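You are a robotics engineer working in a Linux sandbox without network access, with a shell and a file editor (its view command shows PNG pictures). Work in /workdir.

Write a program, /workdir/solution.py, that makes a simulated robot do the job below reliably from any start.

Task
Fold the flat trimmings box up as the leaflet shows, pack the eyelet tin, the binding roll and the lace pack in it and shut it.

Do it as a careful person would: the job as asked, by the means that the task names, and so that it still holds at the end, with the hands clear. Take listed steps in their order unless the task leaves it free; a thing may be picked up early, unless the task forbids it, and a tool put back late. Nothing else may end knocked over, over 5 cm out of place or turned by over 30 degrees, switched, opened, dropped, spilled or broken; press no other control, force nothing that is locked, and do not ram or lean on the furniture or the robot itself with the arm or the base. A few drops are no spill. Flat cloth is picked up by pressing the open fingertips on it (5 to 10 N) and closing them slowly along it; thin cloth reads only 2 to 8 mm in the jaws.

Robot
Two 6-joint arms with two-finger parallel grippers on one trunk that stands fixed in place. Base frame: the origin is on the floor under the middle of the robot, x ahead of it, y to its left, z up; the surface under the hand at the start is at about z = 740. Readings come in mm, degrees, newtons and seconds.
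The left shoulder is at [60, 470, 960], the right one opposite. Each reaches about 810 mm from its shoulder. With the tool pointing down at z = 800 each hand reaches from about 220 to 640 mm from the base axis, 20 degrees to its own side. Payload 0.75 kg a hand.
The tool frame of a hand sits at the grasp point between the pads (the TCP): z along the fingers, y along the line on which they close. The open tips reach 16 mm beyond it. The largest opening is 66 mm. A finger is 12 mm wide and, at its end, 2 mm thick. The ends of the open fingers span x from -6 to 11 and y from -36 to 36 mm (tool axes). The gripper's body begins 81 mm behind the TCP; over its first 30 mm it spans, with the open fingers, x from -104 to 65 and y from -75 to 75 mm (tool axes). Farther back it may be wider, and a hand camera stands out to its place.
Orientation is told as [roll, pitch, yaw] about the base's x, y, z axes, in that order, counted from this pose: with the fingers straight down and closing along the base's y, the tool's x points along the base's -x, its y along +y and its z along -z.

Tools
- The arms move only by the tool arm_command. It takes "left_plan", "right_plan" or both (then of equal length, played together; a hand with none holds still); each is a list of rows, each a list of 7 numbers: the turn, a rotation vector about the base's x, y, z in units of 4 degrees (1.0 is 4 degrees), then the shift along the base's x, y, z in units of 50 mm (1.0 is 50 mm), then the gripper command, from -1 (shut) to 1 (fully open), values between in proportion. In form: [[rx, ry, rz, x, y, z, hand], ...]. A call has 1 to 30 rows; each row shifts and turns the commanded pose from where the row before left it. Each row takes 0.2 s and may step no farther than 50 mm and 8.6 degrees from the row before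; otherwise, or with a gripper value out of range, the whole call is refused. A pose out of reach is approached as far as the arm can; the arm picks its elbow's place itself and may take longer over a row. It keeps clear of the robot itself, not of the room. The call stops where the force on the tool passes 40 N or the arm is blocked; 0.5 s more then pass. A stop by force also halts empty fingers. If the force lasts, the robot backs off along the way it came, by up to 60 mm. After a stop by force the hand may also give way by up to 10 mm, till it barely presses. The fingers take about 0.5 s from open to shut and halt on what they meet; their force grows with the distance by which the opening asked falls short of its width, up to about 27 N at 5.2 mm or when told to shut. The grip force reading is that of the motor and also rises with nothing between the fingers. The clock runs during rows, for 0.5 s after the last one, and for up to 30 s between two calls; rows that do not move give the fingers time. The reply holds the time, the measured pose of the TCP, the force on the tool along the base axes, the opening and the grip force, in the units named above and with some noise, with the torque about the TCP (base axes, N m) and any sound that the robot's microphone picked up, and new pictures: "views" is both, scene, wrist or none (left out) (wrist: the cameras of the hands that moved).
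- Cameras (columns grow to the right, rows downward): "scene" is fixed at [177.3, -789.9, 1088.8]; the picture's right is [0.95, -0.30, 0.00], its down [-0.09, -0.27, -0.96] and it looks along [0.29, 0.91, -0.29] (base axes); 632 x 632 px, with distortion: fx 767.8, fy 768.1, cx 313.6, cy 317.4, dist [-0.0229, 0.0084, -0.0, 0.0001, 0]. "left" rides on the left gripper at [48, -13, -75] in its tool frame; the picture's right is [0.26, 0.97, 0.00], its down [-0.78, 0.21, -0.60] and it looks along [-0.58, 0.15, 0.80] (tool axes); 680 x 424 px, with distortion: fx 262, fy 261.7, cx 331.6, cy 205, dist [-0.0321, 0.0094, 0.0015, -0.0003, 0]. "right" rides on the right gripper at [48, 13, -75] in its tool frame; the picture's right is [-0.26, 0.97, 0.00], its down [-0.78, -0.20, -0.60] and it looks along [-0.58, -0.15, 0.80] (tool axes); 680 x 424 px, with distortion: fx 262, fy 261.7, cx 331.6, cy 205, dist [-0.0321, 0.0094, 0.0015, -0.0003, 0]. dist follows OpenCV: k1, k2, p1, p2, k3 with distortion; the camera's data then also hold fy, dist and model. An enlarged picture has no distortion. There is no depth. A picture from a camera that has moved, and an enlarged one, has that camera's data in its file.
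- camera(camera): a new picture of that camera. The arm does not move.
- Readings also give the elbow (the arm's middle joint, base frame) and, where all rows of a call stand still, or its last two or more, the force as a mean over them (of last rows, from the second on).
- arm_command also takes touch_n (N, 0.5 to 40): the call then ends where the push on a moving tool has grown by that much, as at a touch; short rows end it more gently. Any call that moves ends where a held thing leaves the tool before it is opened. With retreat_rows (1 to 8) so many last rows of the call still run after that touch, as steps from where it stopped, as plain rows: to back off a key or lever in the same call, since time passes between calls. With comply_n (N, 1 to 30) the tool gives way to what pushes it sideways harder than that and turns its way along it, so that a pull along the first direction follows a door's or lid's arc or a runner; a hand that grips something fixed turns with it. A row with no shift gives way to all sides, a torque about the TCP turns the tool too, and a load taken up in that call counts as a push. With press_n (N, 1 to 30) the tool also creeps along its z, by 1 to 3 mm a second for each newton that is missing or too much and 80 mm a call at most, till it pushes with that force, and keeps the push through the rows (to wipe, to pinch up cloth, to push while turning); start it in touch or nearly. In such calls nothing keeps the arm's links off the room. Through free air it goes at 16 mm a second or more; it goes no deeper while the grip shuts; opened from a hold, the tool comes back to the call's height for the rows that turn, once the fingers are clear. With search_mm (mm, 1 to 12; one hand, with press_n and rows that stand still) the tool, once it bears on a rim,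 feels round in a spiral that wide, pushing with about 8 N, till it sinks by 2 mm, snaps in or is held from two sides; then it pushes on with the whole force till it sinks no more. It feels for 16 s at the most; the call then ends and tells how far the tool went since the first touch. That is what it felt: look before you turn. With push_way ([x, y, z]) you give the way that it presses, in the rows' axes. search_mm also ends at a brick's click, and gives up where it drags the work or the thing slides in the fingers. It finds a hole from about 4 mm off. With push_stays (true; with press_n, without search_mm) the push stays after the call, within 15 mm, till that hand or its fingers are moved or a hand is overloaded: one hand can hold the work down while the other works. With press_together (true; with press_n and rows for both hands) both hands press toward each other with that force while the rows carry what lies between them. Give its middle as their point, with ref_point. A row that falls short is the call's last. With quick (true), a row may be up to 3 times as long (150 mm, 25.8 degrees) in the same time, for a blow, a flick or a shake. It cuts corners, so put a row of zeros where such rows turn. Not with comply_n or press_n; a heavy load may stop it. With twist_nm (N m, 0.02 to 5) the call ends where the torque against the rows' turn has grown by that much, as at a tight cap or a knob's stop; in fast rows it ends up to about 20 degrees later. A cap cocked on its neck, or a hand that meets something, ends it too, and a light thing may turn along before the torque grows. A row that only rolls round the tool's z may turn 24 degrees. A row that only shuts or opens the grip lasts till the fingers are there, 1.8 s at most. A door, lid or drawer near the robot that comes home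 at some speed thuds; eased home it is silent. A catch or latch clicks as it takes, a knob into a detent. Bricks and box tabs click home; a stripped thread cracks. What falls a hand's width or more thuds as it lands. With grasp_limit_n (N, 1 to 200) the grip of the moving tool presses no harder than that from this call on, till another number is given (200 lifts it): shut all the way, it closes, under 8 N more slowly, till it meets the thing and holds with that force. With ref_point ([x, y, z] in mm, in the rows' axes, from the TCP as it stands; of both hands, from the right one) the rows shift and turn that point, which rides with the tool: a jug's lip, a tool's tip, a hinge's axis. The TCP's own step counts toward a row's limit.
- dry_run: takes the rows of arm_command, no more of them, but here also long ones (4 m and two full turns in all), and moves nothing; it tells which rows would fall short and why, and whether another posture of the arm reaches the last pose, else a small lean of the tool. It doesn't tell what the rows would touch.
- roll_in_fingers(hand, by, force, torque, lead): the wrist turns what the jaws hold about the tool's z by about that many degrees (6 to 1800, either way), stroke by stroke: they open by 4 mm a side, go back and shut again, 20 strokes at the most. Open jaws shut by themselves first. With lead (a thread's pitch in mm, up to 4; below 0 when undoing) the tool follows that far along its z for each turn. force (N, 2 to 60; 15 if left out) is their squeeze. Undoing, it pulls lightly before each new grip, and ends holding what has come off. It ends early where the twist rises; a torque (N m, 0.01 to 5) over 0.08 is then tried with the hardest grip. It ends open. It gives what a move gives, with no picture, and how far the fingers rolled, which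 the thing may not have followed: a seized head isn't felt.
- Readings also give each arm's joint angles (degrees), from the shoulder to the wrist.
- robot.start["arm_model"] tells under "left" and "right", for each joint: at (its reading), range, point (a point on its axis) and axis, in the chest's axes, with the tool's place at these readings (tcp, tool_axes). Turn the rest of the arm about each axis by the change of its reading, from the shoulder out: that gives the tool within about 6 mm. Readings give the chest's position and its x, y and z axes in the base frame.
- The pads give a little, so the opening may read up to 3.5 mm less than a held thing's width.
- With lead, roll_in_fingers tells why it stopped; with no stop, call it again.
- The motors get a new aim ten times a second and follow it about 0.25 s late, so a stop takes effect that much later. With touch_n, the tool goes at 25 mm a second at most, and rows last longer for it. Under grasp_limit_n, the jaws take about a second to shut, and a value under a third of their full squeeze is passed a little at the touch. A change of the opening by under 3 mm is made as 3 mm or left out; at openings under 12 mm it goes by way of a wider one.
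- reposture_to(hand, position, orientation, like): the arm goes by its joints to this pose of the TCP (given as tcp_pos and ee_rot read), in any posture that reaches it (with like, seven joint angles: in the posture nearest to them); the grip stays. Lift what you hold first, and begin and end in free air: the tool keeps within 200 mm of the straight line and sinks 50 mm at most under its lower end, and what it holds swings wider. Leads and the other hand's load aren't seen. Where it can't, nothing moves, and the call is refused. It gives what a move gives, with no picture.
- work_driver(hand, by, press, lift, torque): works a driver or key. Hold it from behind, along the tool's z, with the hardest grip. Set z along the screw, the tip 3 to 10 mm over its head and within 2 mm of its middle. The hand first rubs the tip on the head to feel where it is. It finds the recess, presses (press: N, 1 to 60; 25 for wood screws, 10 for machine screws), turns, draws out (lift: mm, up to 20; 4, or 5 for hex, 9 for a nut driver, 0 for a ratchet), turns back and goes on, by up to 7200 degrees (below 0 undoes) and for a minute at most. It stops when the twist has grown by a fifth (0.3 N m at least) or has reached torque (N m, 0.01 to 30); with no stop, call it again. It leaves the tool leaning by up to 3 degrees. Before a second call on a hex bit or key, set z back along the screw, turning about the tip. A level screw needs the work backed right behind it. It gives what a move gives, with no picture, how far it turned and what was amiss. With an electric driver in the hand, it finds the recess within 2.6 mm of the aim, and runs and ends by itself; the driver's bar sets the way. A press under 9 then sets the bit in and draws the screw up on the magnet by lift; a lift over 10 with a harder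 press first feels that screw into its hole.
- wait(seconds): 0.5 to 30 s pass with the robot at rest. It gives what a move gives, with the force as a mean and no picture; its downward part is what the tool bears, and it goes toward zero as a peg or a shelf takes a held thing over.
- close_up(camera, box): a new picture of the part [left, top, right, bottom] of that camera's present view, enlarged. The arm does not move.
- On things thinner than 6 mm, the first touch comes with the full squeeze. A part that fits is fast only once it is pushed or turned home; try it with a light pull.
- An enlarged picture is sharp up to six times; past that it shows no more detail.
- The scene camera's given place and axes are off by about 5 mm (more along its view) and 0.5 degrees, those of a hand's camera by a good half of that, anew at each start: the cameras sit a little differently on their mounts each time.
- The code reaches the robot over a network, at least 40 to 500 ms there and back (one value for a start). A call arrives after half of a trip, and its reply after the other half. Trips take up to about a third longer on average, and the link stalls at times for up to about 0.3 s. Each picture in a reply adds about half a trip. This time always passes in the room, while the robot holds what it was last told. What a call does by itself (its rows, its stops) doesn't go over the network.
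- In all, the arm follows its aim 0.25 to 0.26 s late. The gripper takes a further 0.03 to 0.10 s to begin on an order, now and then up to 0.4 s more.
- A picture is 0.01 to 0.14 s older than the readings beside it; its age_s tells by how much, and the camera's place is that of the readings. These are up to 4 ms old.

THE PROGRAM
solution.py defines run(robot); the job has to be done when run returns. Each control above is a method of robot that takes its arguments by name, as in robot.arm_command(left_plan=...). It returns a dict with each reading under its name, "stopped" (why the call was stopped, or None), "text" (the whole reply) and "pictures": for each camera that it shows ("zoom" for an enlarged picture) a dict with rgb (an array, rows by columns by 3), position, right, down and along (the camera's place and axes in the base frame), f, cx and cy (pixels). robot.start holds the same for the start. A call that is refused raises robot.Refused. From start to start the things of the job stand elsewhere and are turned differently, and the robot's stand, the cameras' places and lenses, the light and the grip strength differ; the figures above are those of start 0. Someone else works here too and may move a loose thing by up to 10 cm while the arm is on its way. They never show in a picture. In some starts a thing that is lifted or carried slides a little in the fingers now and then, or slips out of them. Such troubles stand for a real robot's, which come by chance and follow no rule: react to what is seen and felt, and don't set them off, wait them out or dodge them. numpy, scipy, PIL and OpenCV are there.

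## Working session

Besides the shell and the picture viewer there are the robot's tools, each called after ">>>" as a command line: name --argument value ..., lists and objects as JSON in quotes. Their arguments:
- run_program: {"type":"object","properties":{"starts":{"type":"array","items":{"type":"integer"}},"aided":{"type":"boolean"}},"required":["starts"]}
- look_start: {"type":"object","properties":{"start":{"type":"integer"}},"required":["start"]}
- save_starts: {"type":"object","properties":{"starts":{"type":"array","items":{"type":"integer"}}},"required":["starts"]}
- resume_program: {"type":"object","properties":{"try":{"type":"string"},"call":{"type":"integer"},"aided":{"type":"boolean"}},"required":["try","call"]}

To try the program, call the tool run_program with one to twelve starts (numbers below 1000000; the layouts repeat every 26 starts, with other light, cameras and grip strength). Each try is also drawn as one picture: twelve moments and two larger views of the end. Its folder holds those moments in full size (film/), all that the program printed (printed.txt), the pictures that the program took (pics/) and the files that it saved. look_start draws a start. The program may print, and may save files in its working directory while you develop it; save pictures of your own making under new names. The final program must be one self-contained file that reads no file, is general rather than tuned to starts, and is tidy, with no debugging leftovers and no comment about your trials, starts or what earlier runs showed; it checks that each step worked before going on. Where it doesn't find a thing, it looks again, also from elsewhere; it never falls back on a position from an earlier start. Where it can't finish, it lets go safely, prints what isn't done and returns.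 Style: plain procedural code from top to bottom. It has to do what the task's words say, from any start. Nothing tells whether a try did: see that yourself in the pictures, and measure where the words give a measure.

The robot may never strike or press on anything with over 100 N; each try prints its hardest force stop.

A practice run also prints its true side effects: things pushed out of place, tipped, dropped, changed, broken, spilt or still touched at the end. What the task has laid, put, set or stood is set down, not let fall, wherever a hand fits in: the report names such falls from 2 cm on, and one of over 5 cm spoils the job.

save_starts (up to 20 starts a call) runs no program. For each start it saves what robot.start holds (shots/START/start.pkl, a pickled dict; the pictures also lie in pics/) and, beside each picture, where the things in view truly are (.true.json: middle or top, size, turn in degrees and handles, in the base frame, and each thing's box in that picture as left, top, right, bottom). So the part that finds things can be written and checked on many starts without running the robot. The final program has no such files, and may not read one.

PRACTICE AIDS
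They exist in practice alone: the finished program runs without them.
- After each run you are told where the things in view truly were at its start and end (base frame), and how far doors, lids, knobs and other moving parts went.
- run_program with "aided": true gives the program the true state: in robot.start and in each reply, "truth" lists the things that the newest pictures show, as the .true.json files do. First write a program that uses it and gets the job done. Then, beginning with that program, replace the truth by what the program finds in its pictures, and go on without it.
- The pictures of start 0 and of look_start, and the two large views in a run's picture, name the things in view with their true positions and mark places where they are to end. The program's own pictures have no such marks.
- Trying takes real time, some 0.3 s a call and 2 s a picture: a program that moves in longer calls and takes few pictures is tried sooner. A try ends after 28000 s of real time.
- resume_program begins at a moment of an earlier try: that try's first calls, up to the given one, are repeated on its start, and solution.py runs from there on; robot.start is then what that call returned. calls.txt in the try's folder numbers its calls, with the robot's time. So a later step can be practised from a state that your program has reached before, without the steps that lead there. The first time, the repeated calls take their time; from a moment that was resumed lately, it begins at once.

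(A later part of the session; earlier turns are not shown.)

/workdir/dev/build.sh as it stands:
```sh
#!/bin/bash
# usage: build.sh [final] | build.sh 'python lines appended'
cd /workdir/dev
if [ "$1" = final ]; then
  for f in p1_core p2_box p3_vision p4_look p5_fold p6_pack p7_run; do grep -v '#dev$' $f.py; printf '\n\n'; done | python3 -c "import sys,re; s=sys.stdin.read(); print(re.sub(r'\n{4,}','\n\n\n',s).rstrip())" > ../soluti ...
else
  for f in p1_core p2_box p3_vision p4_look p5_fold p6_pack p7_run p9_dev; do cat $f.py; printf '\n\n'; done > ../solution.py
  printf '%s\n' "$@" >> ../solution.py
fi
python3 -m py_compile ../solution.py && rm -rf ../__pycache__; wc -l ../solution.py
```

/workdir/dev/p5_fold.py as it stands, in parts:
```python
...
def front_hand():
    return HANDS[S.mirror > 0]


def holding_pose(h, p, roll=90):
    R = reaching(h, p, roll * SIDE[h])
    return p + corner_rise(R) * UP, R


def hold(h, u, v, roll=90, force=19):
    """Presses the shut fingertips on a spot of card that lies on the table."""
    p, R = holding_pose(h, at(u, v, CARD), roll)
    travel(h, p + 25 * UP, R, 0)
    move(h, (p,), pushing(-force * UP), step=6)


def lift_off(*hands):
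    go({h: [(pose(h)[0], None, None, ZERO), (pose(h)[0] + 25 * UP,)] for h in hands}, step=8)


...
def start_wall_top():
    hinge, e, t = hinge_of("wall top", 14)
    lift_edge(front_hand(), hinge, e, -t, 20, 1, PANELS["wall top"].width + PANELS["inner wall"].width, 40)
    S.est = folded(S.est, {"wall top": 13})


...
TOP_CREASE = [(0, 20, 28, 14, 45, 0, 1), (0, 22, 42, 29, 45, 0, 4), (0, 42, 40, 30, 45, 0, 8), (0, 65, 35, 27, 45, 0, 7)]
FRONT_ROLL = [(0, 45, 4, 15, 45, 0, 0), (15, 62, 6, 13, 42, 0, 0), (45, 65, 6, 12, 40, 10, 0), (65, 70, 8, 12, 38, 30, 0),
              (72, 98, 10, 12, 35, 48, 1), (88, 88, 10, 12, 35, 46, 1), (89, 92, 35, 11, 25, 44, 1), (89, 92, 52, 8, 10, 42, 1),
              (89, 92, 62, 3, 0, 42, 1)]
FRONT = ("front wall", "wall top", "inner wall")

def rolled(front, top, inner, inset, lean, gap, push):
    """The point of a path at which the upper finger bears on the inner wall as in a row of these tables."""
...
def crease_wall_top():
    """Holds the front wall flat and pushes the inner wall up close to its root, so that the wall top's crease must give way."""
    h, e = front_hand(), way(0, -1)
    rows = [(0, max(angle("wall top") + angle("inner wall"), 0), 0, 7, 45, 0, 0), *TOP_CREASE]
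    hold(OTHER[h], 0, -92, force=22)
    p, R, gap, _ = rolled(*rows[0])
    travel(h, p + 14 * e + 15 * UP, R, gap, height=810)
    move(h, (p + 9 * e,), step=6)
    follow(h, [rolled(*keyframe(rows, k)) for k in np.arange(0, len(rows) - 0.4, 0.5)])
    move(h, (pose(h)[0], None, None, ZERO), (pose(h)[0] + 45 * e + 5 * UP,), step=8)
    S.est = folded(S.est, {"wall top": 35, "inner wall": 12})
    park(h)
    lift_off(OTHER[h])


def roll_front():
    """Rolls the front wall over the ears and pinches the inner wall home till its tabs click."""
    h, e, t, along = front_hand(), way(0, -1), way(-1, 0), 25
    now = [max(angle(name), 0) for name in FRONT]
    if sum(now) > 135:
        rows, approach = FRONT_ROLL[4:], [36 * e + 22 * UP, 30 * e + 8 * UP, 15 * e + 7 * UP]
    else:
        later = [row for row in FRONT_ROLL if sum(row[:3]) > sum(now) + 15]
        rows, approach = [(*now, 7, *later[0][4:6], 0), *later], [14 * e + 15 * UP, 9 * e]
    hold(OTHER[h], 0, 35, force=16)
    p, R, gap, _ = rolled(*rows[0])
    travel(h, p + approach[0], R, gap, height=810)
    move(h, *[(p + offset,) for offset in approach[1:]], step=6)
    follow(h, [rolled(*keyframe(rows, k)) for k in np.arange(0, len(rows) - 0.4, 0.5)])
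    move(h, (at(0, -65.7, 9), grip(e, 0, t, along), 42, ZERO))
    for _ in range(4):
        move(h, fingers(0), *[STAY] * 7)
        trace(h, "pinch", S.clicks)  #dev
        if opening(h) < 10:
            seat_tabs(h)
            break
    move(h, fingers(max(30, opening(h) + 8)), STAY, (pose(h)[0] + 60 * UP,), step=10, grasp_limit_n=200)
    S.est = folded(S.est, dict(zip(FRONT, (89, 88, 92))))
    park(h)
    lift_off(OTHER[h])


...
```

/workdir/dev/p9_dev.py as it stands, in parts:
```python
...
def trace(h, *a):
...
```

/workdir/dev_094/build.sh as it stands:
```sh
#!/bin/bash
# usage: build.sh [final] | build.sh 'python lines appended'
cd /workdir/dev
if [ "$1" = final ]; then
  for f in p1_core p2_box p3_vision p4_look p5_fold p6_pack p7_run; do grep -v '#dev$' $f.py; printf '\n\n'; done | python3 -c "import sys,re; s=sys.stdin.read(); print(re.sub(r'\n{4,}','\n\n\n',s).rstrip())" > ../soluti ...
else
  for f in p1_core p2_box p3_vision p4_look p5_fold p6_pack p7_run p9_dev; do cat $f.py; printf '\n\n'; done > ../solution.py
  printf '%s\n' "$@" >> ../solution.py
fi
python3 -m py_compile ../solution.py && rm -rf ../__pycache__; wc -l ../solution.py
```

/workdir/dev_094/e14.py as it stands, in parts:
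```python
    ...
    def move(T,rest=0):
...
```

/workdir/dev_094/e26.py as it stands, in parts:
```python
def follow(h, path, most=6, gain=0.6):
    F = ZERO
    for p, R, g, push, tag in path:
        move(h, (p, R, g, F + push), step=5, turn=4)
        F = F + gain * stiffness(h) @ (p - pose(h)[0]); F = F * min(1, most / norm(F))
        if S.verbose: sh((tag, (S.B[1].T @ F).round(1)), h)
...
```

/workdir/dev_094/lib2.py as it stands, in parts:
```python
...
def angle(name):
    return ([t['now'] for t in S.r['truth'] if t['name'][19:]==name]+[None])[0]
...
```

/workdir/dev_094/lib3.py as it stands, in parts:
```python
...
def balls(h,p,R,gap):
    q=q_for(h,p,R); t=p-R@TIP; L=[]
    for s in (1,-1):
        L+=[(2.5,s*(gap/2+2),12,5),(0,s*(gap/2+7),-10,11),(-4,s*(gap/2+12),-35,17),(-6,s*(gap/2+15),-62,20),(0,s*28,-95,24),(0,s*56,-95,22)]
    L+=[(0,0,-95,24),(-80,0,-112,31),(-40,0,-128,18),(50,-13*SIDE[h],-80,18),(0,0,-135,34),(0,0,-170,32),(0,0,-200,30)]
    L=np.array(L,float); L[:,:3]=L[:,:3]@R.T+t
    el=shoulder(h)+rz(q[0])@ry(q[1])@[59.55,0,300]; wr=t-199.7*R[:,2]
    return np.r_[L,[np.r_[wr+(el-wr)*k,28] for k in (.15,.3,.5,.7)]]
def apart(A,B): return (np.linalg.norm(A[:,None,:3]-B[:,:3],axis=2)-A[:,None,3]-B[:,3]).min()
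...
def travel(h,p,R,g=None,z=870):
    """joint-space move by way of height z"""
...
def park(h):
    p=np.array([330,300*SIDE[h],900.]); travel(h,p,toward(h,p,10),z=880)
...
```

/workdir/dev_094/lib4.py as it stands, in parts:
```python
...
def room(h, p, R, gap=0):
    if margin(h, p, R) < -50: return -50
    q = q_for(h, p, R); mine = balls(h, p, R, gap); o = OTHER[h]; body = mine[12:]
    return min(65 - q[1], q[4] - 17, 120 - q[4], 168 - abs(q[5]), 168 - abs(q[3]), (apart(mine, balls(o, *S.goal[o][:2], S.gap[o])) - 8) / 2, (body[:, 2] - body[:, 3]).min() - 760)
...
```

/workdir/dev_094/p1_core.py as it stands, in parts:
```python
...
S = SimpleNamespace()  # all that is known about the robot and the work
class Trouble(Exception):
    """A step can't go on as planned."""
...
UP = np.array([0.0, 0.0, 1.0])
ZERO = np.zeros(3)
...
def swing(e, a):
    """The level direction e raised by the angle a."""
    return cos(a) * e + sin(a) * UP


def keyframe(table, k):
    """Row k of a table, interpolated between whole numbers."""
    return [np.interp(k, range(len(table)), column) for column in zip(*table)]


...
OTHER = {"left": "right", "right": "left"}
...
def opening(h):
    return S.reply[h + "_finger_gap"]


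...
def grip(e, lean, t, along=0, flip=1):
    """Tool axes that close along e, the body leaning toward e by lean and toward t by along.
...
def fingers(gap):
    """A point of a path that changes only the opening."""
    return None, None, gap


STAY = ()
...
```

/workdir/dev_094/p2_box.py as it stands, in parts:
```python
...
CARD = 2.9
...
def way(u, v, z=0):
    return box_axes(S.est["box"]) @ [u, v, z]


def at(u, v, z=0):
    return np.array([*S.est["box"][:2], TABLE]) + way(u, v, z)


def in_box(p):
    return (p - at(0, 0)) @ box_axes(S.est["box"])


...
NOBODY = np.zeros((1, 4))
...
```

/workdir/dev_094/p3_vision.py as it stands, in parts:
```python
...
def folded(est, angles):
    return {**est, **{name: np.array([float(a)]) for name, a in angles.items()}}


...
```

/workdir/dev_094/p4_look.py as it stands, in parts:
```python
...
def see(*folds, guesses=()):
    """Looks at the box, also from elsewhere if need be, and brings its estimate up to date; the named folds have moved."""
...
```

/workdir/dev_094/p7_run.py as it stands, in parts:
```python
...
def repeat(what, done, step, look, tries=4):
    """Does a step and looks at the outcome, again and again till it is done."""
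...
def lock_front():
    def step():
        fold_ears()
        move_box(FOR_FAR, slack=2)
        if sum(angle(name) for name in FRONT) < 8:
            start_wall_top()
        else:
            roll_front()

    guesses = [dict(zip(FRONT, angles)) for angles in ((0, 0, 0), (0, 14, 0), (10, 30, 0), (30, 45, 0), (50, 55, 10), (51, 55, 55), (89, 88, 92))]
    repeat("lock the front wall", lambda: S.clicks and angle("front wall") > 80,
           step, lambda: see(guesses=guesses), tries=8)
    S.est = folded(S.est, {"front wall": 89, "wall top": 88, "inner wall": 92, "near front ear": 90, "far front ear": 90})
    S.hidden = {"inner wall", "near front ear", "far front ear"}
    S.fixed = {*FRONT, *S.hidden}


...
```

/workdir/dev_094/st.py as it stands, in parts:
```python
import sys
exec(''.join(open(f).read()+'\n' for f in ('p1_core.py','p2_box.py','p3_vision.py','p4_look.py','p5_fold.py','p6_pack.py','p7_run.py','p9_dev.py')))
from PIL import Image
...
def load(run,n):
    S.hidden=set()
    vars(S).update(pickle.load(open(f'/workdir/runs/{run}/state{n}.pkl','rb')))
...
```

```bash
cd /workdir/dev; python3 - <<'E'
s=open('p5_fold.py').read()
a=s.index('FRONT_ROLL = ['); b=s.index('FRONT = (')
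s=s[:a]+'''FRONT_ROLL = [(30, 40, 25, 26, 45, 0, 1), (55, 50, 30, 27, 45, 20, 2), (72, 65, 30, 26, 40, 36, 2), (85, 85, 28, 22, 35, 37, 3),
              (89, 92, 42, 17, 22, 37, 2), (89, 92, 55, 10, 8, 40, 1), (89, 92, 62, 3, 0, 42, 1)]
'''+s[b:]
s=s.replace('''    S.est = folded(S.est, {"wall top": 35, "inner wall": 12})
    park(h)
    lift_off(OTHER[h])
''','''    S.est = folded(S.est, {"wall top": 40, "inner wall": 20})
    park(h)
    lift_off(OTHER[h])


def raise_front():
    """Lifts the front wall by the inner wall, far enough to break its crease."""
    h, e, first = front_hand(), way(0, -1), max(angle("front wall"), 0)
    bend = angle("wall top") + angle("inner wall")

    def lifted(front):
        total = min(bend + first + 0.65 * (front - first), 108)
        root = at(0, -69, CARD / 2) + 43.1 * swing(e, front) + 6.7 * swing(e, front + 0.6 * bend)
        return root + 22 * swing(e, total), grip(e, 90 - total, way(-1, 0), 20)

    hold(OTHER[h], 0, -10)
    p, R = lifted(first)
    travel(h, p - 45 * R[:, 2], R, 34)
    move(h, (p,), step=8)
    move(h, fingers(0), STAY, STAY)
    if opening(h) < 1:
        raise Trouble("the inner wall was missed")
    for front in np.linspace(first, 58, 6)[1:]:  #dev
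        move(h, (*lifted(front), None, 3 * swing(e, front + 90)), step=8); trace(h, front)  #dev
    move(h, *[(*lifted(front), None, 3 * swing(e, front + 90)) for front in np.linspace(first, 58, 6)[5:]], STAY, step=8)
    p, R = lifted(32)
    move(h, (p, R, None, ZERO), fingers(36), STAY, (p - 45 * R[:, 2],), step=12)
    S.est = folded(S.est, {"front wall": 30})
    park(h)
    lift_off(OTHER[h])
''')
a=s.index('    now = [max(angle(name), 0) for name in FRONT]'); b=s.index('    follow(h, [rolled(*keyframe(rows, k)) for k in np.arange(0, len(rows) - 0.4, 0.5)])\n    move(h, (at(0, -65.7, 9)')
s=s[:a]+'''    now = [angle(name) for name in FRONT]
    if sum(now) > 135:
        rows, approach = [(72, 98, 10, 14, 35, 46, 1), *FRONT_ROLL[3:]], [36 * e + 22 * UP, 30 * e + 8 * UP, 15 * e + 7 * UP]
    else:
        later = [row for row in FRONT_ROLL if sum(row[:3]) > sum(now) + 15]
        rows, approach = [(*now, 26, 45, 0, 0), *later], [25 * e + 15 * UP, 12 * e]
    hold(OTHER[h], 0, 35, force=16)
    p, R, gap, _ = rolled(*rows[0])
    travel(h, p + approach[0], R, gap, height=810)
    move(h, *[(p + offset,) for offset in approach[1:]], step=6)
'''+s[b:]
open('p5_fold.py','w').write(s)
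s=open('p7_run.py').read()
a=s.index('        if sum(angle(name) for name in FRONT) < 8:'); b=s.index('    repeat("lock the front wall"')
s=s[:a]+'''        bend = angle("wall top") + angle("inner wall")
        if angle("front wall") > 18:
            roll_front()
        elif bend > 42:
            raise_front()
        elif bend > 7:
            crease_wall_top()
        else:
            start_wall_top()

    guesses = [dict(zip(FRONT, angles)) for angles in
               ((0, 0, 0), (0, 14, 0), (0, 20, 15), (0, 40, 5), (0, 40, 28), (30, 38, 10), (50, 45, 25), (51, 55, 55), (89, 88, 92))]
'''+s[b:]
s=s.replace("step, lambda: see(guesses=guesses), tries=8)","step, lambda: see(guesses=guesses), tries=10)")
open('p7_run.py','w').write(s)
E
cat > /tmp/a.py <<'E'
exec(open('st.py').read())
for run,n in (('094_start14',384),('094_start4',353)):
  load(run,n)
  h=front_hand(); o=OTHER[h]; e=way(0,-1)
  ob=balls(o,*holding_pose(o,at(0,-10,CARD),90),0)
  for bend in (43,70):
   first=0
   def lifted(front):
        total = min(bend + first + 0.65 * (front - first), 108)
        root = at(0, -69, CARD / 2) + 43.1 * swing(e, front) + 6.7 * swing(e, front + 0.6 * bend)
        return root + 22 * swing(e, total), grip(e, 90 - total, way(-1, 0), 20)
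   print([ (round(apart(balls(h,*lifted(f),34),ob)), round(room(h,*lifted(f),34,NOBODY))) for f in (0,30,58)])
  ob=balls(o,*holding_pose(o,at(0,35,CARD),90),0)
  for r in FRONT_ROLL:
    p,R,g,_=rolled(*r); print(r,in_box(p+R[:,1]*g/2),in_box(p-R[:,1]*g/2),round(apart(balls(h,p,R,g),ob)),round(room(h,p,R,g,NOBODY)))
E
python3 /tmp/a.py
cat > x3.py <<'E'
RESUME=[("094_start14",384,3),("094_start2",640,7),("094_start4",353,3),("094_start7",672,7)]; VERBOSE=2
E
./build.sh "$(cat x3.py)"
```

```text
[(104, 7), (72, 13), (28, 12)]
[(61, 8), (19, 12), (-13, 9)]
(30, 40, 25, 26, 45, 0, 1) [   0.  -111.1   44.8] [   0.  -111.1   44.8] 124 15
(55, 50, 30, 27, 45, 20, 2) [ -0.  -85.2  56.3] [ -0.  -99.4  42.2] 96 15
(72, 65, 30, 26, 40, 36, 2) [  0.  -64.1  54.7] [  0.  -91.7  31.5] 73 13
(85, 85, 28, 22, 35, 37, 3) [ -0.  -47.4  43.7] [ -0.  -77.7  22.5] 57 7
(89, 92, 42, 17, 22, 37, 2) [ -0.  -44.1  31.1] [ -0.  -78.4  17.2] 40 -2
(89, 92, 55, 10, 8, 40, 1) [ -0.  -44.1  21. ] [ -0.  -83.7  15.4] 21 3
(89, 92, 62, 3, 0, 42, 1) [  0.  -44.1  12.4] [  0.  -86.1  12.4] 14 10
[(104, 7), (73, 13), (29, 12)]
[(62, 9), (20, 12), (-12, 9)]
(30, 40, 25, 26, 45, 0, 1) [   0.  -111.1   44.8] [   0.  -111.1   44.8] 125 15
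(55, 50, 30, 27, 45, 20, 2) [ -0.  -99.4  42.2] [ -0.  -85.2  56.3] 96 15
(72, 65, 30, 26, 40, 36, 2) [  0.  -91.7  31.5] [ -0.  -64.1  54.7] 74 14
(85, 85, 28, 22, 35, 37, 3) [ -0.  -77.7  22.5] [ -0.  -47.4  43.7] 58 9
(89, 92, 42, 17, 22, 37, 2) [ -0.  -78.4  17.2] [  0.  -44.1  31.1] 41 0
(89, 92, 55, 10, 8, 40, 1) [  0.  -83.7  15.4] [  0.  -44.1  21. ] 21 4
(89, 92, 62, 3, 0, 42, 1) [  0.  -86.1  12.4] [ -0.  -44.1  12.4] 14 10
2047 ../solution.py
```

```bash
cd /workdir/dev; sed -i 's/(front - first), 108)/(front - first), 97)/; s/hold(OTHER\[h\], 0, -10)/hold(OTHER[h], 0, 15, force=22)/; s/np.linspace(first, 58, 6)/np.linspace(first, 55, 6)/' p5_fold.py; sed -i 's/at(0,-10,CARD)/at(0,15,CARD)/; s/108)/97)/; s/(0,30,58)/(0,30,55)/' /tmp/a.py; python3 /tmp/a.py | head -2; ./build.sh "$(cat x3.py)"
```

```text
[(127, 7), (88, 13), (50, 12)]
[(78, 8), (33, 12), (15, 10)]
2047 ../solution.py
```

>>> resume_program --try "094_start14" --call 384 --aided true

```text
start 14: the program ran to its end; ended at 1292 s after 360 calls; force stops 1, the hardest at 40 N; side effects: none; picture: runs/100_start14/film.png
truly, at the start (base frame, mm): flat trimmings box middle [480.0, -144.0, 741.0], turned 19.0 degrees; eyelet tin middle [595.0, 287.0, 748.0], turned -75.0 degrees; flat trimmings box inside top [479.0, -143.0, 743.0], turned 19.0 degrees; binding roll middle [502.0, 170.0, 748.0], turned -160.0 degrees; lace pack middle [572.0, -345.0, 748.0], turned -153.0 degrees; flat trimmings box lid flap middle [396.0, 99.0, 741.0], turned to 0.0 degrees (shut 90.0, open 0.0); flat trimmings box left lid wing middle [324.0, -9.0, 741.0], turned to 0.0 degrees (shut 90.0, open 0.0); flat trimmings box lid middle [422.0, 22.0, 741.0], turned to 0.0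 degrees (shut 90.0, open 0.0); flat trimmings box left side middle [373.0, -181.0, 741.0], turned to 0.0 degrees (shut 90.0, open 0.0); flat trimmings box left back ear middle [344.0, -96.0, 741.0], turned to 0.0 degrees (shut 90.0, open 0.0); flat trimmings box left front ear middle [403.0, -269.0, 741.0], turned to -0.0 degrees (shut 90.0, open 0.0); flat trimmings box right lid wing middle [519.0, 58.0, 741.0], turned to 0.0 degrees (shut 90.0, open 0.0); flat trimmings box back wall middle [450.0, -59.0, 741.0], turned to -0.0 degrees (shut 90.0, open 0.0); flat trimmings box front wall middle [509.0, -230.0, 741.0], turned to -0.0 degrees (shut 90.0, open 0.0); flat trimmings box wall top middle [517.0, -254.0, 741.0], turned to -0.0 degrees (shut 90.0, open 0.0); flat trimmings box right back ear middle [557.0, -22.0, 741.0], turned to 0.0 degrees (shut 90.0, open 0.0)
truly, at the end (base frame, mm): flat trimmings box middle [408.0, -32.0, 741.0], turned 25.0 degrees; eyelet tin middle [595.0, 287.0, 748.0], turned -75.0 degrees; flat trimmings box inside top [407.0, -30.0, 743.0], turned 25.0 degrees; binding roll middle [477.0, 290.0, 748.0], turned -160.0 degrees; lace pack middle [572.0, -345.0, 748.0], turned -153.0 degrees; flat trimmings box left front ear middle [369.0, -112.0, 766.0], turned to 108.2 degrees (shut 90.0, open 0.0); flat trimmings box left side middle [322.0, -71.0, 763.0], turned to 82.8 degrees (shut 90.0, open 0.0); flat trimmings box lid flap middle [300.0, 202.0, 742.0], turned to 0.2 degrees (shut 90.0, open 0.0); flat trimmings box wall top middle [453.0, -130.0, 749.0], turned to 140.7 degrees (shut 90.0, open 0.0); flat trimmings box inner wall middle [443.0, -109.0, 748.0], turned to 39.3 degrees (shut 90.0, open 0.0); flat trimmings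 box right lid wing middle [426.0, 174.0, 742.0], turned to 0.2 degrees (shut 90.0, open 0.0); flat trimmings box front wall middle [446.0, -114.0, 744.0], turned to 7.7 degrees (shut 90.0, open 0.0); flat trimmings box lid middle [334.0, 128.0, 742.0], turned to -0.0 degrees (shut 90.0, open 0.0); flat trimmings box right front ear middle [501.0, -61.0, 770.0], turned to 89.0 degrees (shut 90.0, open 0.0); flat trimmings box left back ear middle [315.0, 2.0, 766.0], turned to 81.2 degrees (shut 90.0, open 0.0); flat trimmings box right back ear middle [446.0, 65.0, 769.0], turned to 77.4 degrees (shut 90.0, open 0.0)
truly, parts that move: flat trimmings box lid flap turns from 90 (shut) to 0 (open) degrees: 0 at the start, 0 to 0.3 on the way, 0.2 at the end; flat trimmings box left lid wing turns from 90 (shut) to 0 (open) degrees: 0 at the start, 0 to 0.2 on the way, 0.2 at the end; flat trimmings box lid turns from 90 (shut) to 0 (open) degrees: 0 at the start, -0.2 to 0.1 on the way, -0 at the end; flat trimmings box left side turns from 90 (shut) to 0 (open) degrees: 0 at the start, 0 to 90 on the way, 82.8 at the end; flat trimmings box left back ear turns from 90 (shut) to 0 (open) degrees: 0 at the start, 0 to 81.7 on the way, 81.2 at the end; flat trimmings box left front ear turns from 90 (shut) to 0 (open) degrees: -0 at the start, -0 to 156.1 on the way, 108.2 at the end; flat trimmings box right lid wing turns from 90 (shut) to 0 (open) degrees: 0 at the start, 0 to 0.3 on the way, 0.2 at the end; flat trimmings box back wall turns from 90 (shut) to 0 (open) degrees: -0 at the start, -0.4 to 0.4 on the way, 0 at the end
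lock the front wall: stopped in row 2 (right hand): the force on the tool passed its limit at 40 N (the readings are from after the stop); the commanded pose is now the measured one
lock the front wall: the inner wall was missed
lock the front wall: the inner wall was missed
lock the front wall: the inner wall was missed
lock the front wall: the inner wall was missed
Stopped: could not lock the front wall. Not done: the front wall, the lid's flaps, the back wall, packing, shutting.
```

```bash
cd /workdir/runs; for r in 100*; do cut -c1-150 $r/log.txt | sed 's/ \[39.*\]$//' | tail -n +12; done
```

```text
408 r [-1 2 3] [ -1 -104 26] err [-1 13 4] g 0.0 fw=0 wt=80 iw=48 ns=86 fs=82 nfe=86 ffe=87
415 see agree 0.77 [397.3 -19.6 23.8] [1.3 1.4 -0.2] wt=39 iw=27
415 == lock the front wall
422 r 11.7 [ 2 -123 36] [ 2 -124 35] err [2 -2 -1] g 1.8 fw=10 wt=39 iw=24 ns=86 fs=82 nfe=86 ffe=87
424 r 22.5 [ 2 -118 42] [ 2 -119 42] err [2 -3 -3] g 1.8 fw=18 wt=40 iw=23 ns=86 fs=82 nfe=86 ffe=87
426 r 33.3 [ 2 -110 53] [ 2 -111 53] err [2 -3 -1] g 1.8 fw=32 wt=38 iw=19 ns=86 fs=82 nfe=86 ffe=87
428 r 44.2 [ 2 -102 59] [ 2 -103 59] err [2 -4 -1] g 1.8 fw=42 wt=36 iw=18 ns=86 fs=82 nfe=86 ffe=87
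430 r 55.0 [ 2 -95 63] [ 2 -97 63] err [2 -6 -2] g 1.8 fw=50 wt=32 iw=16 ns=86 fs=82 nfe=86 ffe=87
438 see agree 0.79 [397.7 -21.1 23.6] [1.7 0.9 -0.4] fw=24 wt=40/35 iw=15/21
438 == lock the front wall
444 r [0 0 1] [ 1 -120 38] err [1 -1 -1] g 0.0 fw=24 wt=35 iw=21 ns=86 fs=82 nfe=86 ffe=86
446 r [0 0 1] [ 2 -117 41] err [2 -2 -1] g 0.0 fw=26 wt=39 iw=23 ns=86 fs=82 nfe=86 ffe=86
448 r [0 0 1] [ 1 -111 44] err [1 0 0] g 0.0 fw=32 wt=44 iw=25 ns=86 fs=82 nfe=86 ffe=86
450 r [0 1 2] [ 0 -101 51] [ 0 -108 44] err [0 -2 -1] g 9.8 fw=39 wt=52 iw=29 ns=86 fs=82 nfe=86 ffe=86
452 r [0 1 1] [ 1 -87 58] [ 1 -101 43] err [1 -1 1] g 19.9 fw=48 wt=57 iw=31 ns=86 fs=82 nfe=86 ffe=86
454 r [-1 2 0] [ 4 -82 58] [ 4 -102 39] err [4 -7 1] g 28.1 fw=46 wt=63 iw=34 ns=86 fs=82 nfe=86 ffe=86
456 r [-2 4 -1] [ 5 -76 57] [ 4 -103 33] err [ 4 -12 2] g 36.3 fw=43 wt=68 iw=39 ns=86 fs=82 nfe=86 ffe=86
458 r [-2 5 -1] [ 9 -78 49] [ 8 -107 27] err [ 8 -23 -1] g 36.5 fw=32 wt=78 iw=43 ns=86 fs=83 nfe=86 ffe=87
460 r [-2 5 -1] [13 -77 45] [ 11 -108 24] err [12 -30 1] g 37.0 fw=27 wt=84 iw=44 ns=89 fs=88 nfe=90 ffe=92
462 r [-2 5 -3] [14 -73 45] [ 13 -105 28] err [13 -28 8] g 37.1 fw=33 wt=84 iw=44 ns=90 fs=88 nfe=123 ffe=122 [400 -18 27]
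463 STOP stopped in row 2 (right hand): the force on the tool passed its limit at 40 N (the readings are from after the stop); the commanded pose is n
463 TROUBLE stopped in row 2 (right hand): the force on the tool passed its limit at 40 N (the readings are from after the stop); the commanded pose i
474 doubts (front wall wall top)
474 see agree 0.77 [383.2 14.6 26.7] [1.2 0.6 -0.3] fw=35/25 wt=-19/48 iw=85/27
474 == lock the front wall
477 == move the box
488 see agree 0.78 [396.8 -21.7 24. ] [0.8 1.3 -0. ] fw=34/24 wt=-18/48 iw=85/27 ffe=83/87
494 r [0 0 0] [ 0 -113 43] err [0 -1 -1] g 0.0 fw=24 wt=48 iw=27 ns=82 fs=82 nfe=87 ffe=87
496 r [0 0 0] [ 2 -101 53] [ 2 -108 46] err [2 -1 0] g 9.9 fw=33 wt=56 iw=28 ns=82 fs=82 nfe=87 ffe=87
498 r [0 1 1] [ 1 -89 55] [ 0 -103 41] err [1 -3 -1] g 19.9 fw=39 wt=65 iw=32 ns=82 fs=82 nfe=87 ffe=87
500 r [-1 2 0] [ 2 -84 57] [ 2 -105 38] err [ 2 -10 0] g 28.1 fw=36 wt=71 iw=32 ns=82 fs=82 nfe=87 ffe=87
502 r [-2 4 -1] [ 5 -80 56] [ 4 -108 32] err [ 5 -16 1] g 36.5 fw=28 wt=81 iw=32 ns=82 fs=82 nfe=87 ffe=87
504 r [-2 5 -1] [11 -78 51] [ 10 -108 29] err [10 -24 1] g 36.8 fw=22 wt=92 iw=30 ns=82 fs=82 nfe=87 ffe=87
506 r [-2 5 -1] [13 -79 42] [ 12 -110 21] err [12 -32 -2] g 37.2 fw=12 wt=105 iw=30 ns=82 fs=82 nfe=87 ffe=87
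508 r [-2 4 -3] [-2 -36 42] [-1 -68 25] err [-2 9 4] g 36.1 fw=21 wt=119 iw=44 ns=82 fs=80 nfe=117 ffe=116
510 r [-1 2 -2] [-7 -27 32] [-6 -60 18] err [-6 18 1] g 35.7 fw=13 wt=119 iw=47 ns=81 fs=79 nfe=103 ffe=102
512 r [0 -1 -1] [-6 -26 26] [-5 -63 16] err [-6 18 0] g 37.8 fw=3 wt=120 iw=49 ns=81 fs=79 nfe=95 ffe=95
514 r [2 -4 -1] [-6 -26 22] [-5 -65 16] err [-6 19 1] g 39.5 fw=-0 wt=118 iw=49 ns=81 fs=79 nfe=93 ffe=93
516 r [2 -5 -2] [-4 -29 20] [-4 -68 17] err [-4 16 3] g 39.1 fw=-0 wt=116 iw=51 ns=81 fs=79 nfe=92 ffe=92
518 r [2 -5 -2] [-1 -32 16] [-1 -72 15] err [-1 13 3] g 40.2 fw=-0 wt=114 iw=54 ns=81 fs=79 nfe=92 ffe=92 [400 -27 27]
520 r [2 -5 -2] [-1 -32 15] [-1 -72 15] err [-1 13 3] g 40.3 fw=-0 wt=114 iw=55 ns=81 fs=79 nfe=92 ffe=92 [400 -27 27]
523 r pinch 0 [ 0 -69 7] err [0 -3 -2] g 0.0 fw=10 wt=67 iw=30 ns=81 fs=79 nfe=88 ffe=87 [400 -27 27]
527 r dragged 0 [-2 -69 7] err [-2 -1 -3] g 0.0 fw=10 wt=67 iw=29 ns=82 fs=79 nfe=88 ffe=87 [400 -27 27]
531 r dragged 0 [-4 -70 8] err [-2 -1 -2] g 0.0 fw=10 wt=67 iw=29 ns=86 fs=79 nfe=84 ffe=87 [400 -27 27]
535 r dragged 0 [-5 -75 7] err [-1 -4 -3] g 0.0 fw=10 wt=67 iw=29 ns=88 fs=79 nfe=81 ffe=87 [400 -27 27]
539 r dragged 0 [-5 -79 7] err [-1 -4 -3] g 0.0 fw=5 wt=67 iw=29 ns=86 fs=79 nfe=76 ffe=87 [400 -27 27]
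546 doubts (near front ear)
546 see agree 0.80 [401.2 -26.4 26.4] [1.2 1.6 -0.6] fw=-8/9 wt=39/64 iw=27 nfe=73
546 == lock the front wall
546 == fold the near front ear in
549 == move the box
549 choose (R) 3.2
563 doubts (inner wall)
563 see agree 0.73 [449.9 -56.3 19.9] [0.9 0.7 -0.1] fw=11 wt=46/64 iw=46/28 fbe=78
563 choose ((-10 8 1) (20 1)) 1.2
563 ear -10 8 1 (20 1)
572 r 58 2.4 [-59 -112 14] err [ 2 -12 -1] g 0.0 fw=0 wt=88 iw=31 ns=90 fs=79 nfe=76 ffe=87 [452 -52 22]
574 r 58 3.8 [-56 -110 15] err [ 5 -10 0] g 0.0 fw=0 wt=96 iw=31 ns=90 fs=79 nfe=76 ffe=87 [452 -52 22]
576 r 72 3.7 [-50 -89 17] err [3 0 2] g 0.0 fw=6 wt=124 iw=42 ns=90 fs=79 nfe=98 ffe=97 [452 -50 23]
578 r 86 2.6 [-49 -69 17] err [-1 8 2] g 0.0 fw=10 wt=126 iw=45 ns=90 fs=81 nfe=107 ffe=103 [452 -50 23]
580 r 100 1.5 [-49 -57 15] err [-2 8 0] g 0.0 fw=13 wt=116 iw=40 ns=90 fs=80 nfe=126 ffe=98 [452 -51 23]
582 r 114 0.8 [-51 -50 14] err [-3 6 -1] g 0.0 fw=12 wt=72 iw=30 ns=90 fs=80 nfe=130 ffe=87 [452 -52 22]
584 r 128 0.6 [-52 -43 14] err [0 2 -1] g 0.0 fw=12 wt=72 iw=30 ns=90 fs=80 nfe=137 ffe=87 [452 -53 22]
586 r 142 0.7 [-58 -36 13] err [0 0 -2] g 0.0 fw=12 wt=72 iw=30 ns=90 fs=80 nfe=148 ffe=87 [452 -53 21]
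588 r 149 0.6 [-62 -32 13] err [0 1 -2] g 0.0 fw=12 wt=72 iw=30 ns=90 fs=80 nfe=156 ffe=87 [452 -54 21]
590 r 149 0.4 [-63 -32 13] err [-1 1 -2] g 0.0 fw=12 wt=72 iw=30 ns=90 fs=80 nfe=156 ffe=87 [452 -54 21]
598 doubts (wall top)
598 see agree 0.78 [452.4 -54.9 20.1] [1.4 1.1 0.1] wt=43/57 iw=36/23 nfe=91
601 == move the box
601 choose (R) 3.0
615 doubts (wall top)
615 see agree 0.74 [402. -23.2 24.4] [1. 0.8 -0.6] wt=44/57 iw=35/23
622 r 19.2 [ 1 -111 44] [ 1 -113 44] err [1 -1 1] g 1.8 fw=21 wt=56 iw=20 ns=86 fs=82 nfe=93 ffe=87 [402 -26 25]
624 r 28.2 [ 1 -107 50] [ 1 -109 50] err [1 -2 0] g 1.8 fw=29 wt=51 iw=18 ns=86 fs=82 nfe=93 ffe=87 [402 -26 25]
626 r 37.1 [ 1 -104 54] [ 1 -106 54] err [1 -4 -2] g 2.0 fw=35 wt=48 iw=15 ns=86 fs=82 nfe=93 ffe=87 [402 -26 25]
628 r 46.1 [ 1 -100 58] [ 1 -102 58] err [1 -5 -3] g 2.0 fw=42 wt=44 iw=12 ns=86 fs=82 nfe=93 ffe=87 [402 -26 25]
630 r 55.0 [ 1 -95 62] [ 1 -97 62] err [1 -7 -3] g 2.0 fw=50 wt=41 iw=8 ns=86 fs=82 nfe=93 ffe=87 [402 -26 25]
638 doubts (wall top)
638 see agree 0.76 [403.7 -25. 24.5] [1.7 1. -0.5] fw=22 wt=49/58 iw=27/19
638 == lock the front wall
644 r [0 0 1] [ 0 -114 39] err [0 -1 -1] g 0.0 fw=22 wt=60 iw=20 ns=86 fs=82 nfe=93 ffe=87 [403 -26 25]
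646 r [0 0 1] [ 0 -99 49] [ 0 -106 42] err [0 1 -1] g 9.9 fw=26 wt=74 iw=24 ns=86 fs=82 nfe=93 ffe=87 [403 -26 25]
648 r [0 0 2] [ 0 -86 55] [ 0 -100 41] err [0 -1 -2] g 20.2 fw=27 wt=82 iw=26 ns=86 fs=82 nfe=93 ffe=87 [403 -26 25]
650 r [0 1 2] [ 1 -78 56] [ 1 -99 37] err [1 -4 -1] g 28.1 fw=26 wt=92 iw=27 ns=86 fs=82 nfe=93 ffe=87 [403 -26 25]
652 r [-1 1 1] [ 3 -70 56] [ 2 -98 32] err [2 -6 1] g 36.3 fw=20 wt=105 iw=28 ns=86 fs=82 nfe=94 ffe=94 [403 -26 25]
654 r [-1 3 0] [ 5 -64 52] [ 4 -93 30] err [5 -9 1] g 36.3 fw=18 wt=115 iw=31 ns=85 fs=82 nfe=100 ffe=98 [403 -26 25]
656 r [-1 3 0] [ 3 -51 43] [ 3 -81 22] err [3 -4 0] g 36.3 fw=12 wt=127 iw=38 ns=85 fs=82 nfe=106 ffe=105 [403 -26 25]
658 r [-1 3 0] [ 1 -43 38] [ 1 -74 21] err [1 3 1] g 36.3 fw=12 wt=128 iw=39 ns=84 fs=81 nfe=109 ffe=107 [403 -26 25]
660 r [-1 2 -1] [ 0 -39 34] [ 0 -72 20] err [0 6 3] g 36.1 fw=13 wt=128 iw=40 ns=84 fs=81 nfe=109 ffe=108 [403 -26 25]
662 r [0 1 -1] [-1 -36 28] [-1 -73 18] err [-1 8 1] g 38.8 fw=10 wt=131 iw=42 ns=84 fs=81 nfe=107 ffe=106 [403 -26 25]
664 r [0 0 -1] [-2 -36 22] [-1 -74 16] err [-1 9 1] g 38.6 fw=8 wt=132 iw=42 ns=84 fs=81 nfe=105 ffe=104 [403 -26 25]
666 r [0 -1 -1] [-1 -40 16] [ 0 -81 13] err [0 4 -1] g 41.4 fw=3 wt=135 iw=43 ns=84 fs=81 nfe=101 ffe=100 [403 -27 25]
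668 r [0 -1 -1] [ 1 -45 13] [ 1 -86 12] err [1 -1 0] g 41.4 fw=-0 wt=135 iw=42 ns=84 fs=81 nfe=98 ffe=98 [403 -27 25]
670 r [0 -1 -1] [ 1 -45 12] [ 1 -87 12] err [1 -1 0] g 41.4 fw=-0 wt=135 iw=42 ns=84 fs=81 nfe=98 ffe=98 [403 -27 25]
673 r pinch 0 [ 4 -75 10] err [ 4 -10 1] g 0.0 fw=1 wt=143 iw=38 ns=84 fs=80 nfe=105 ffe=93 [403 -26 25]
677 r dragged 0 [ 2 -76 10] err [-2 0 0] g 0.0 fw=2 wt=143 iw=39 ns=83 fs=76 nfe=105 ffe=87 [403 -26 25]
681 r dragged 0 [ 0 -76 10] err [-2 0 0] g 0.0 fw=2 wt=143 iw=39 ns=83 fs=74 nfe=105 ffe=87 [403 -26 25]
685 r dragged 0 [ 0 -77 11] err [-1 -1 1] g 0.0 fw=3 wt=143 iw=39 ns=83 fs=74 nfe=106 ffe=87 [403 -27 25]
689 r dragged 0 [-2 -77 11] err [-2 0 1] g 0.0 fw=3 wt=143 iw=38 ns=83 fs=73 nfe=106 ffe=87 [403 -27 25]
696 doubts (inner wall)
696 see agree 0.78 [404.7 -25.7 24.7] [0.7 1.3 -0.3] fw=-2/8 wt=42/141 iw=119/39 nfe=87/108 fs=72
696 == lock the front wall
701 TROUBLE the inner wall was missed
708 see agree 0.76 [405.2 -26.2 24.7] [1.2 1.8 -0.3] fw=-3/8 wt=46/141 iw=120/39 nfe=84/108
708 == lock the front wall
713 TROUBLE the inner wall was missed
720 see agree 0.76 [406. -27. 24.7] [1. 1. -0.3] fw=-3/8 wt=49/141 iw=121/39 nfe=85/108
720 == lock the front wall
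725 TROUBLE the inner wall was missed
732 see agree 0.77 [407.2 -28.4 24.7] [1.2 1.6 -0.3] fw=-3/8 wt=53/141 iw=121/39 nfe=85/108
732 == lock the front wall
737 TROUBLE the inner wall was missed
744 see agree 0.78 [408.7 -30.3 24.7] [0.7 1.7 -0.3] fw=-2/8 wt=56/141 iw=120/39 nfe=85/108
744 GAVE UP could not lock the front wall
```

```bash
cd /workdir/dev; cat > /tmp/a.py <<'E'
exec(open('st.py').read())
for run,n in (('094_start14',384),('094_start4',353)):
  load(run,n)
  h=front_hand(); o=OTHER[h]; e=way(0,-1); bend=66; first=0
  for spot in ((0,15,90),(40,15,90),(40,15,0),(40,15,-90),(0,35,90),(50,30,90),(-50,20,90)):
    hp=holding_pose(o,at(*spot[:2],CARD),spot[2]); ob=balls(o,*hp,0); out=[]
    for aside,along,flip,T in ((0,20,1,97),(-45,20,1,97),(-45,30,1,97),(-45,20,-1,97),(-45,20,1,108),(50,10,1,97)):
      def lifted(front):
        total = min(bend + first + 0.65 * (front - first), T)
        root = at(aside, -69, CARD / 2) + 43.1 * swing(e, front) + 6.7 * swing(e, front + 0.6 * (total-front))
        return root + 22 * swing(e, total), grip(e, 90 - total, way(-1, 0), along, flip)
      out.append((round(min(apart(balls(h,*lifted(f),3),ob) for f in (55,88))), round(min(room(h,*lifted(f),34,NOBODY) for f in (0,30,55,88)))))
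    print(spot,round(room(o,*hp,other=NOBODY)),out)
E
python3 /tmp/a.py
```

```text
(0, 15, 90) 8 [(13, 9), (42, 5), (44, -3), (42, 5), (22, 5), (10, 2)]
(40, 15, 90) 8 [(40, 9), (56, 5), (59, -3), (61, 5), (43, 5), (3, 2)]
(40, 15, 0) 8 [(16, 9), (34, 5), (54, -3), (50, 5), (19, 5), (-30, 2)]
(40, 15, -90) 8 [(16, 9), (19, 5), (23, -3), (20, 5), (-5, 5), (2, 2)]
(0, 35, 90) 9 [(17, 9), (47, 5), (50, -3), (48, 5), (25, 5), (13, 2)]
(50, 30, 90) 9 [(47, 9), (70, 5), (74, -3), (74, 5), (56, 5), (10, 2)]
(-50, 20, 90) 9 [(-1, 9), (10, 5), (18, -3), (12, 5), (-5, 5), (26, 2)]
(0, 15, 90) 8 [(13, 9), (42, 7), (44, -4), (43, 6), (23, 7), (10, 2)]
(40, 15, 90) 8 [(40, 9), (57, 7), (60, -4), (62, 6), (44, 7), (3, 2)]
(40, 15, 0) 8 [(17, 9), (34, 7), (54, -4), (51, 6), (19, 7), (-31, 2)]
(40, 15, -90) 8 [(17, 9), (20, 7), (24, -4), (21, 6), (-4, 7), (2, 2)]
(0, 35, 90) 9 [(17, 9), (48, 7), (50, -4), (49, 6), (26, 7), (14, 2)]
(50, 30, 90) 9 [(48, 9), (71, 7), (75, -4), (74, 6), (56, 7), (10, 2)]
(-50, 20, 90) 9 [(-1, 9), (10, 7), (18, -4), (11, 6), (-4, 7), (27, 2)]
```

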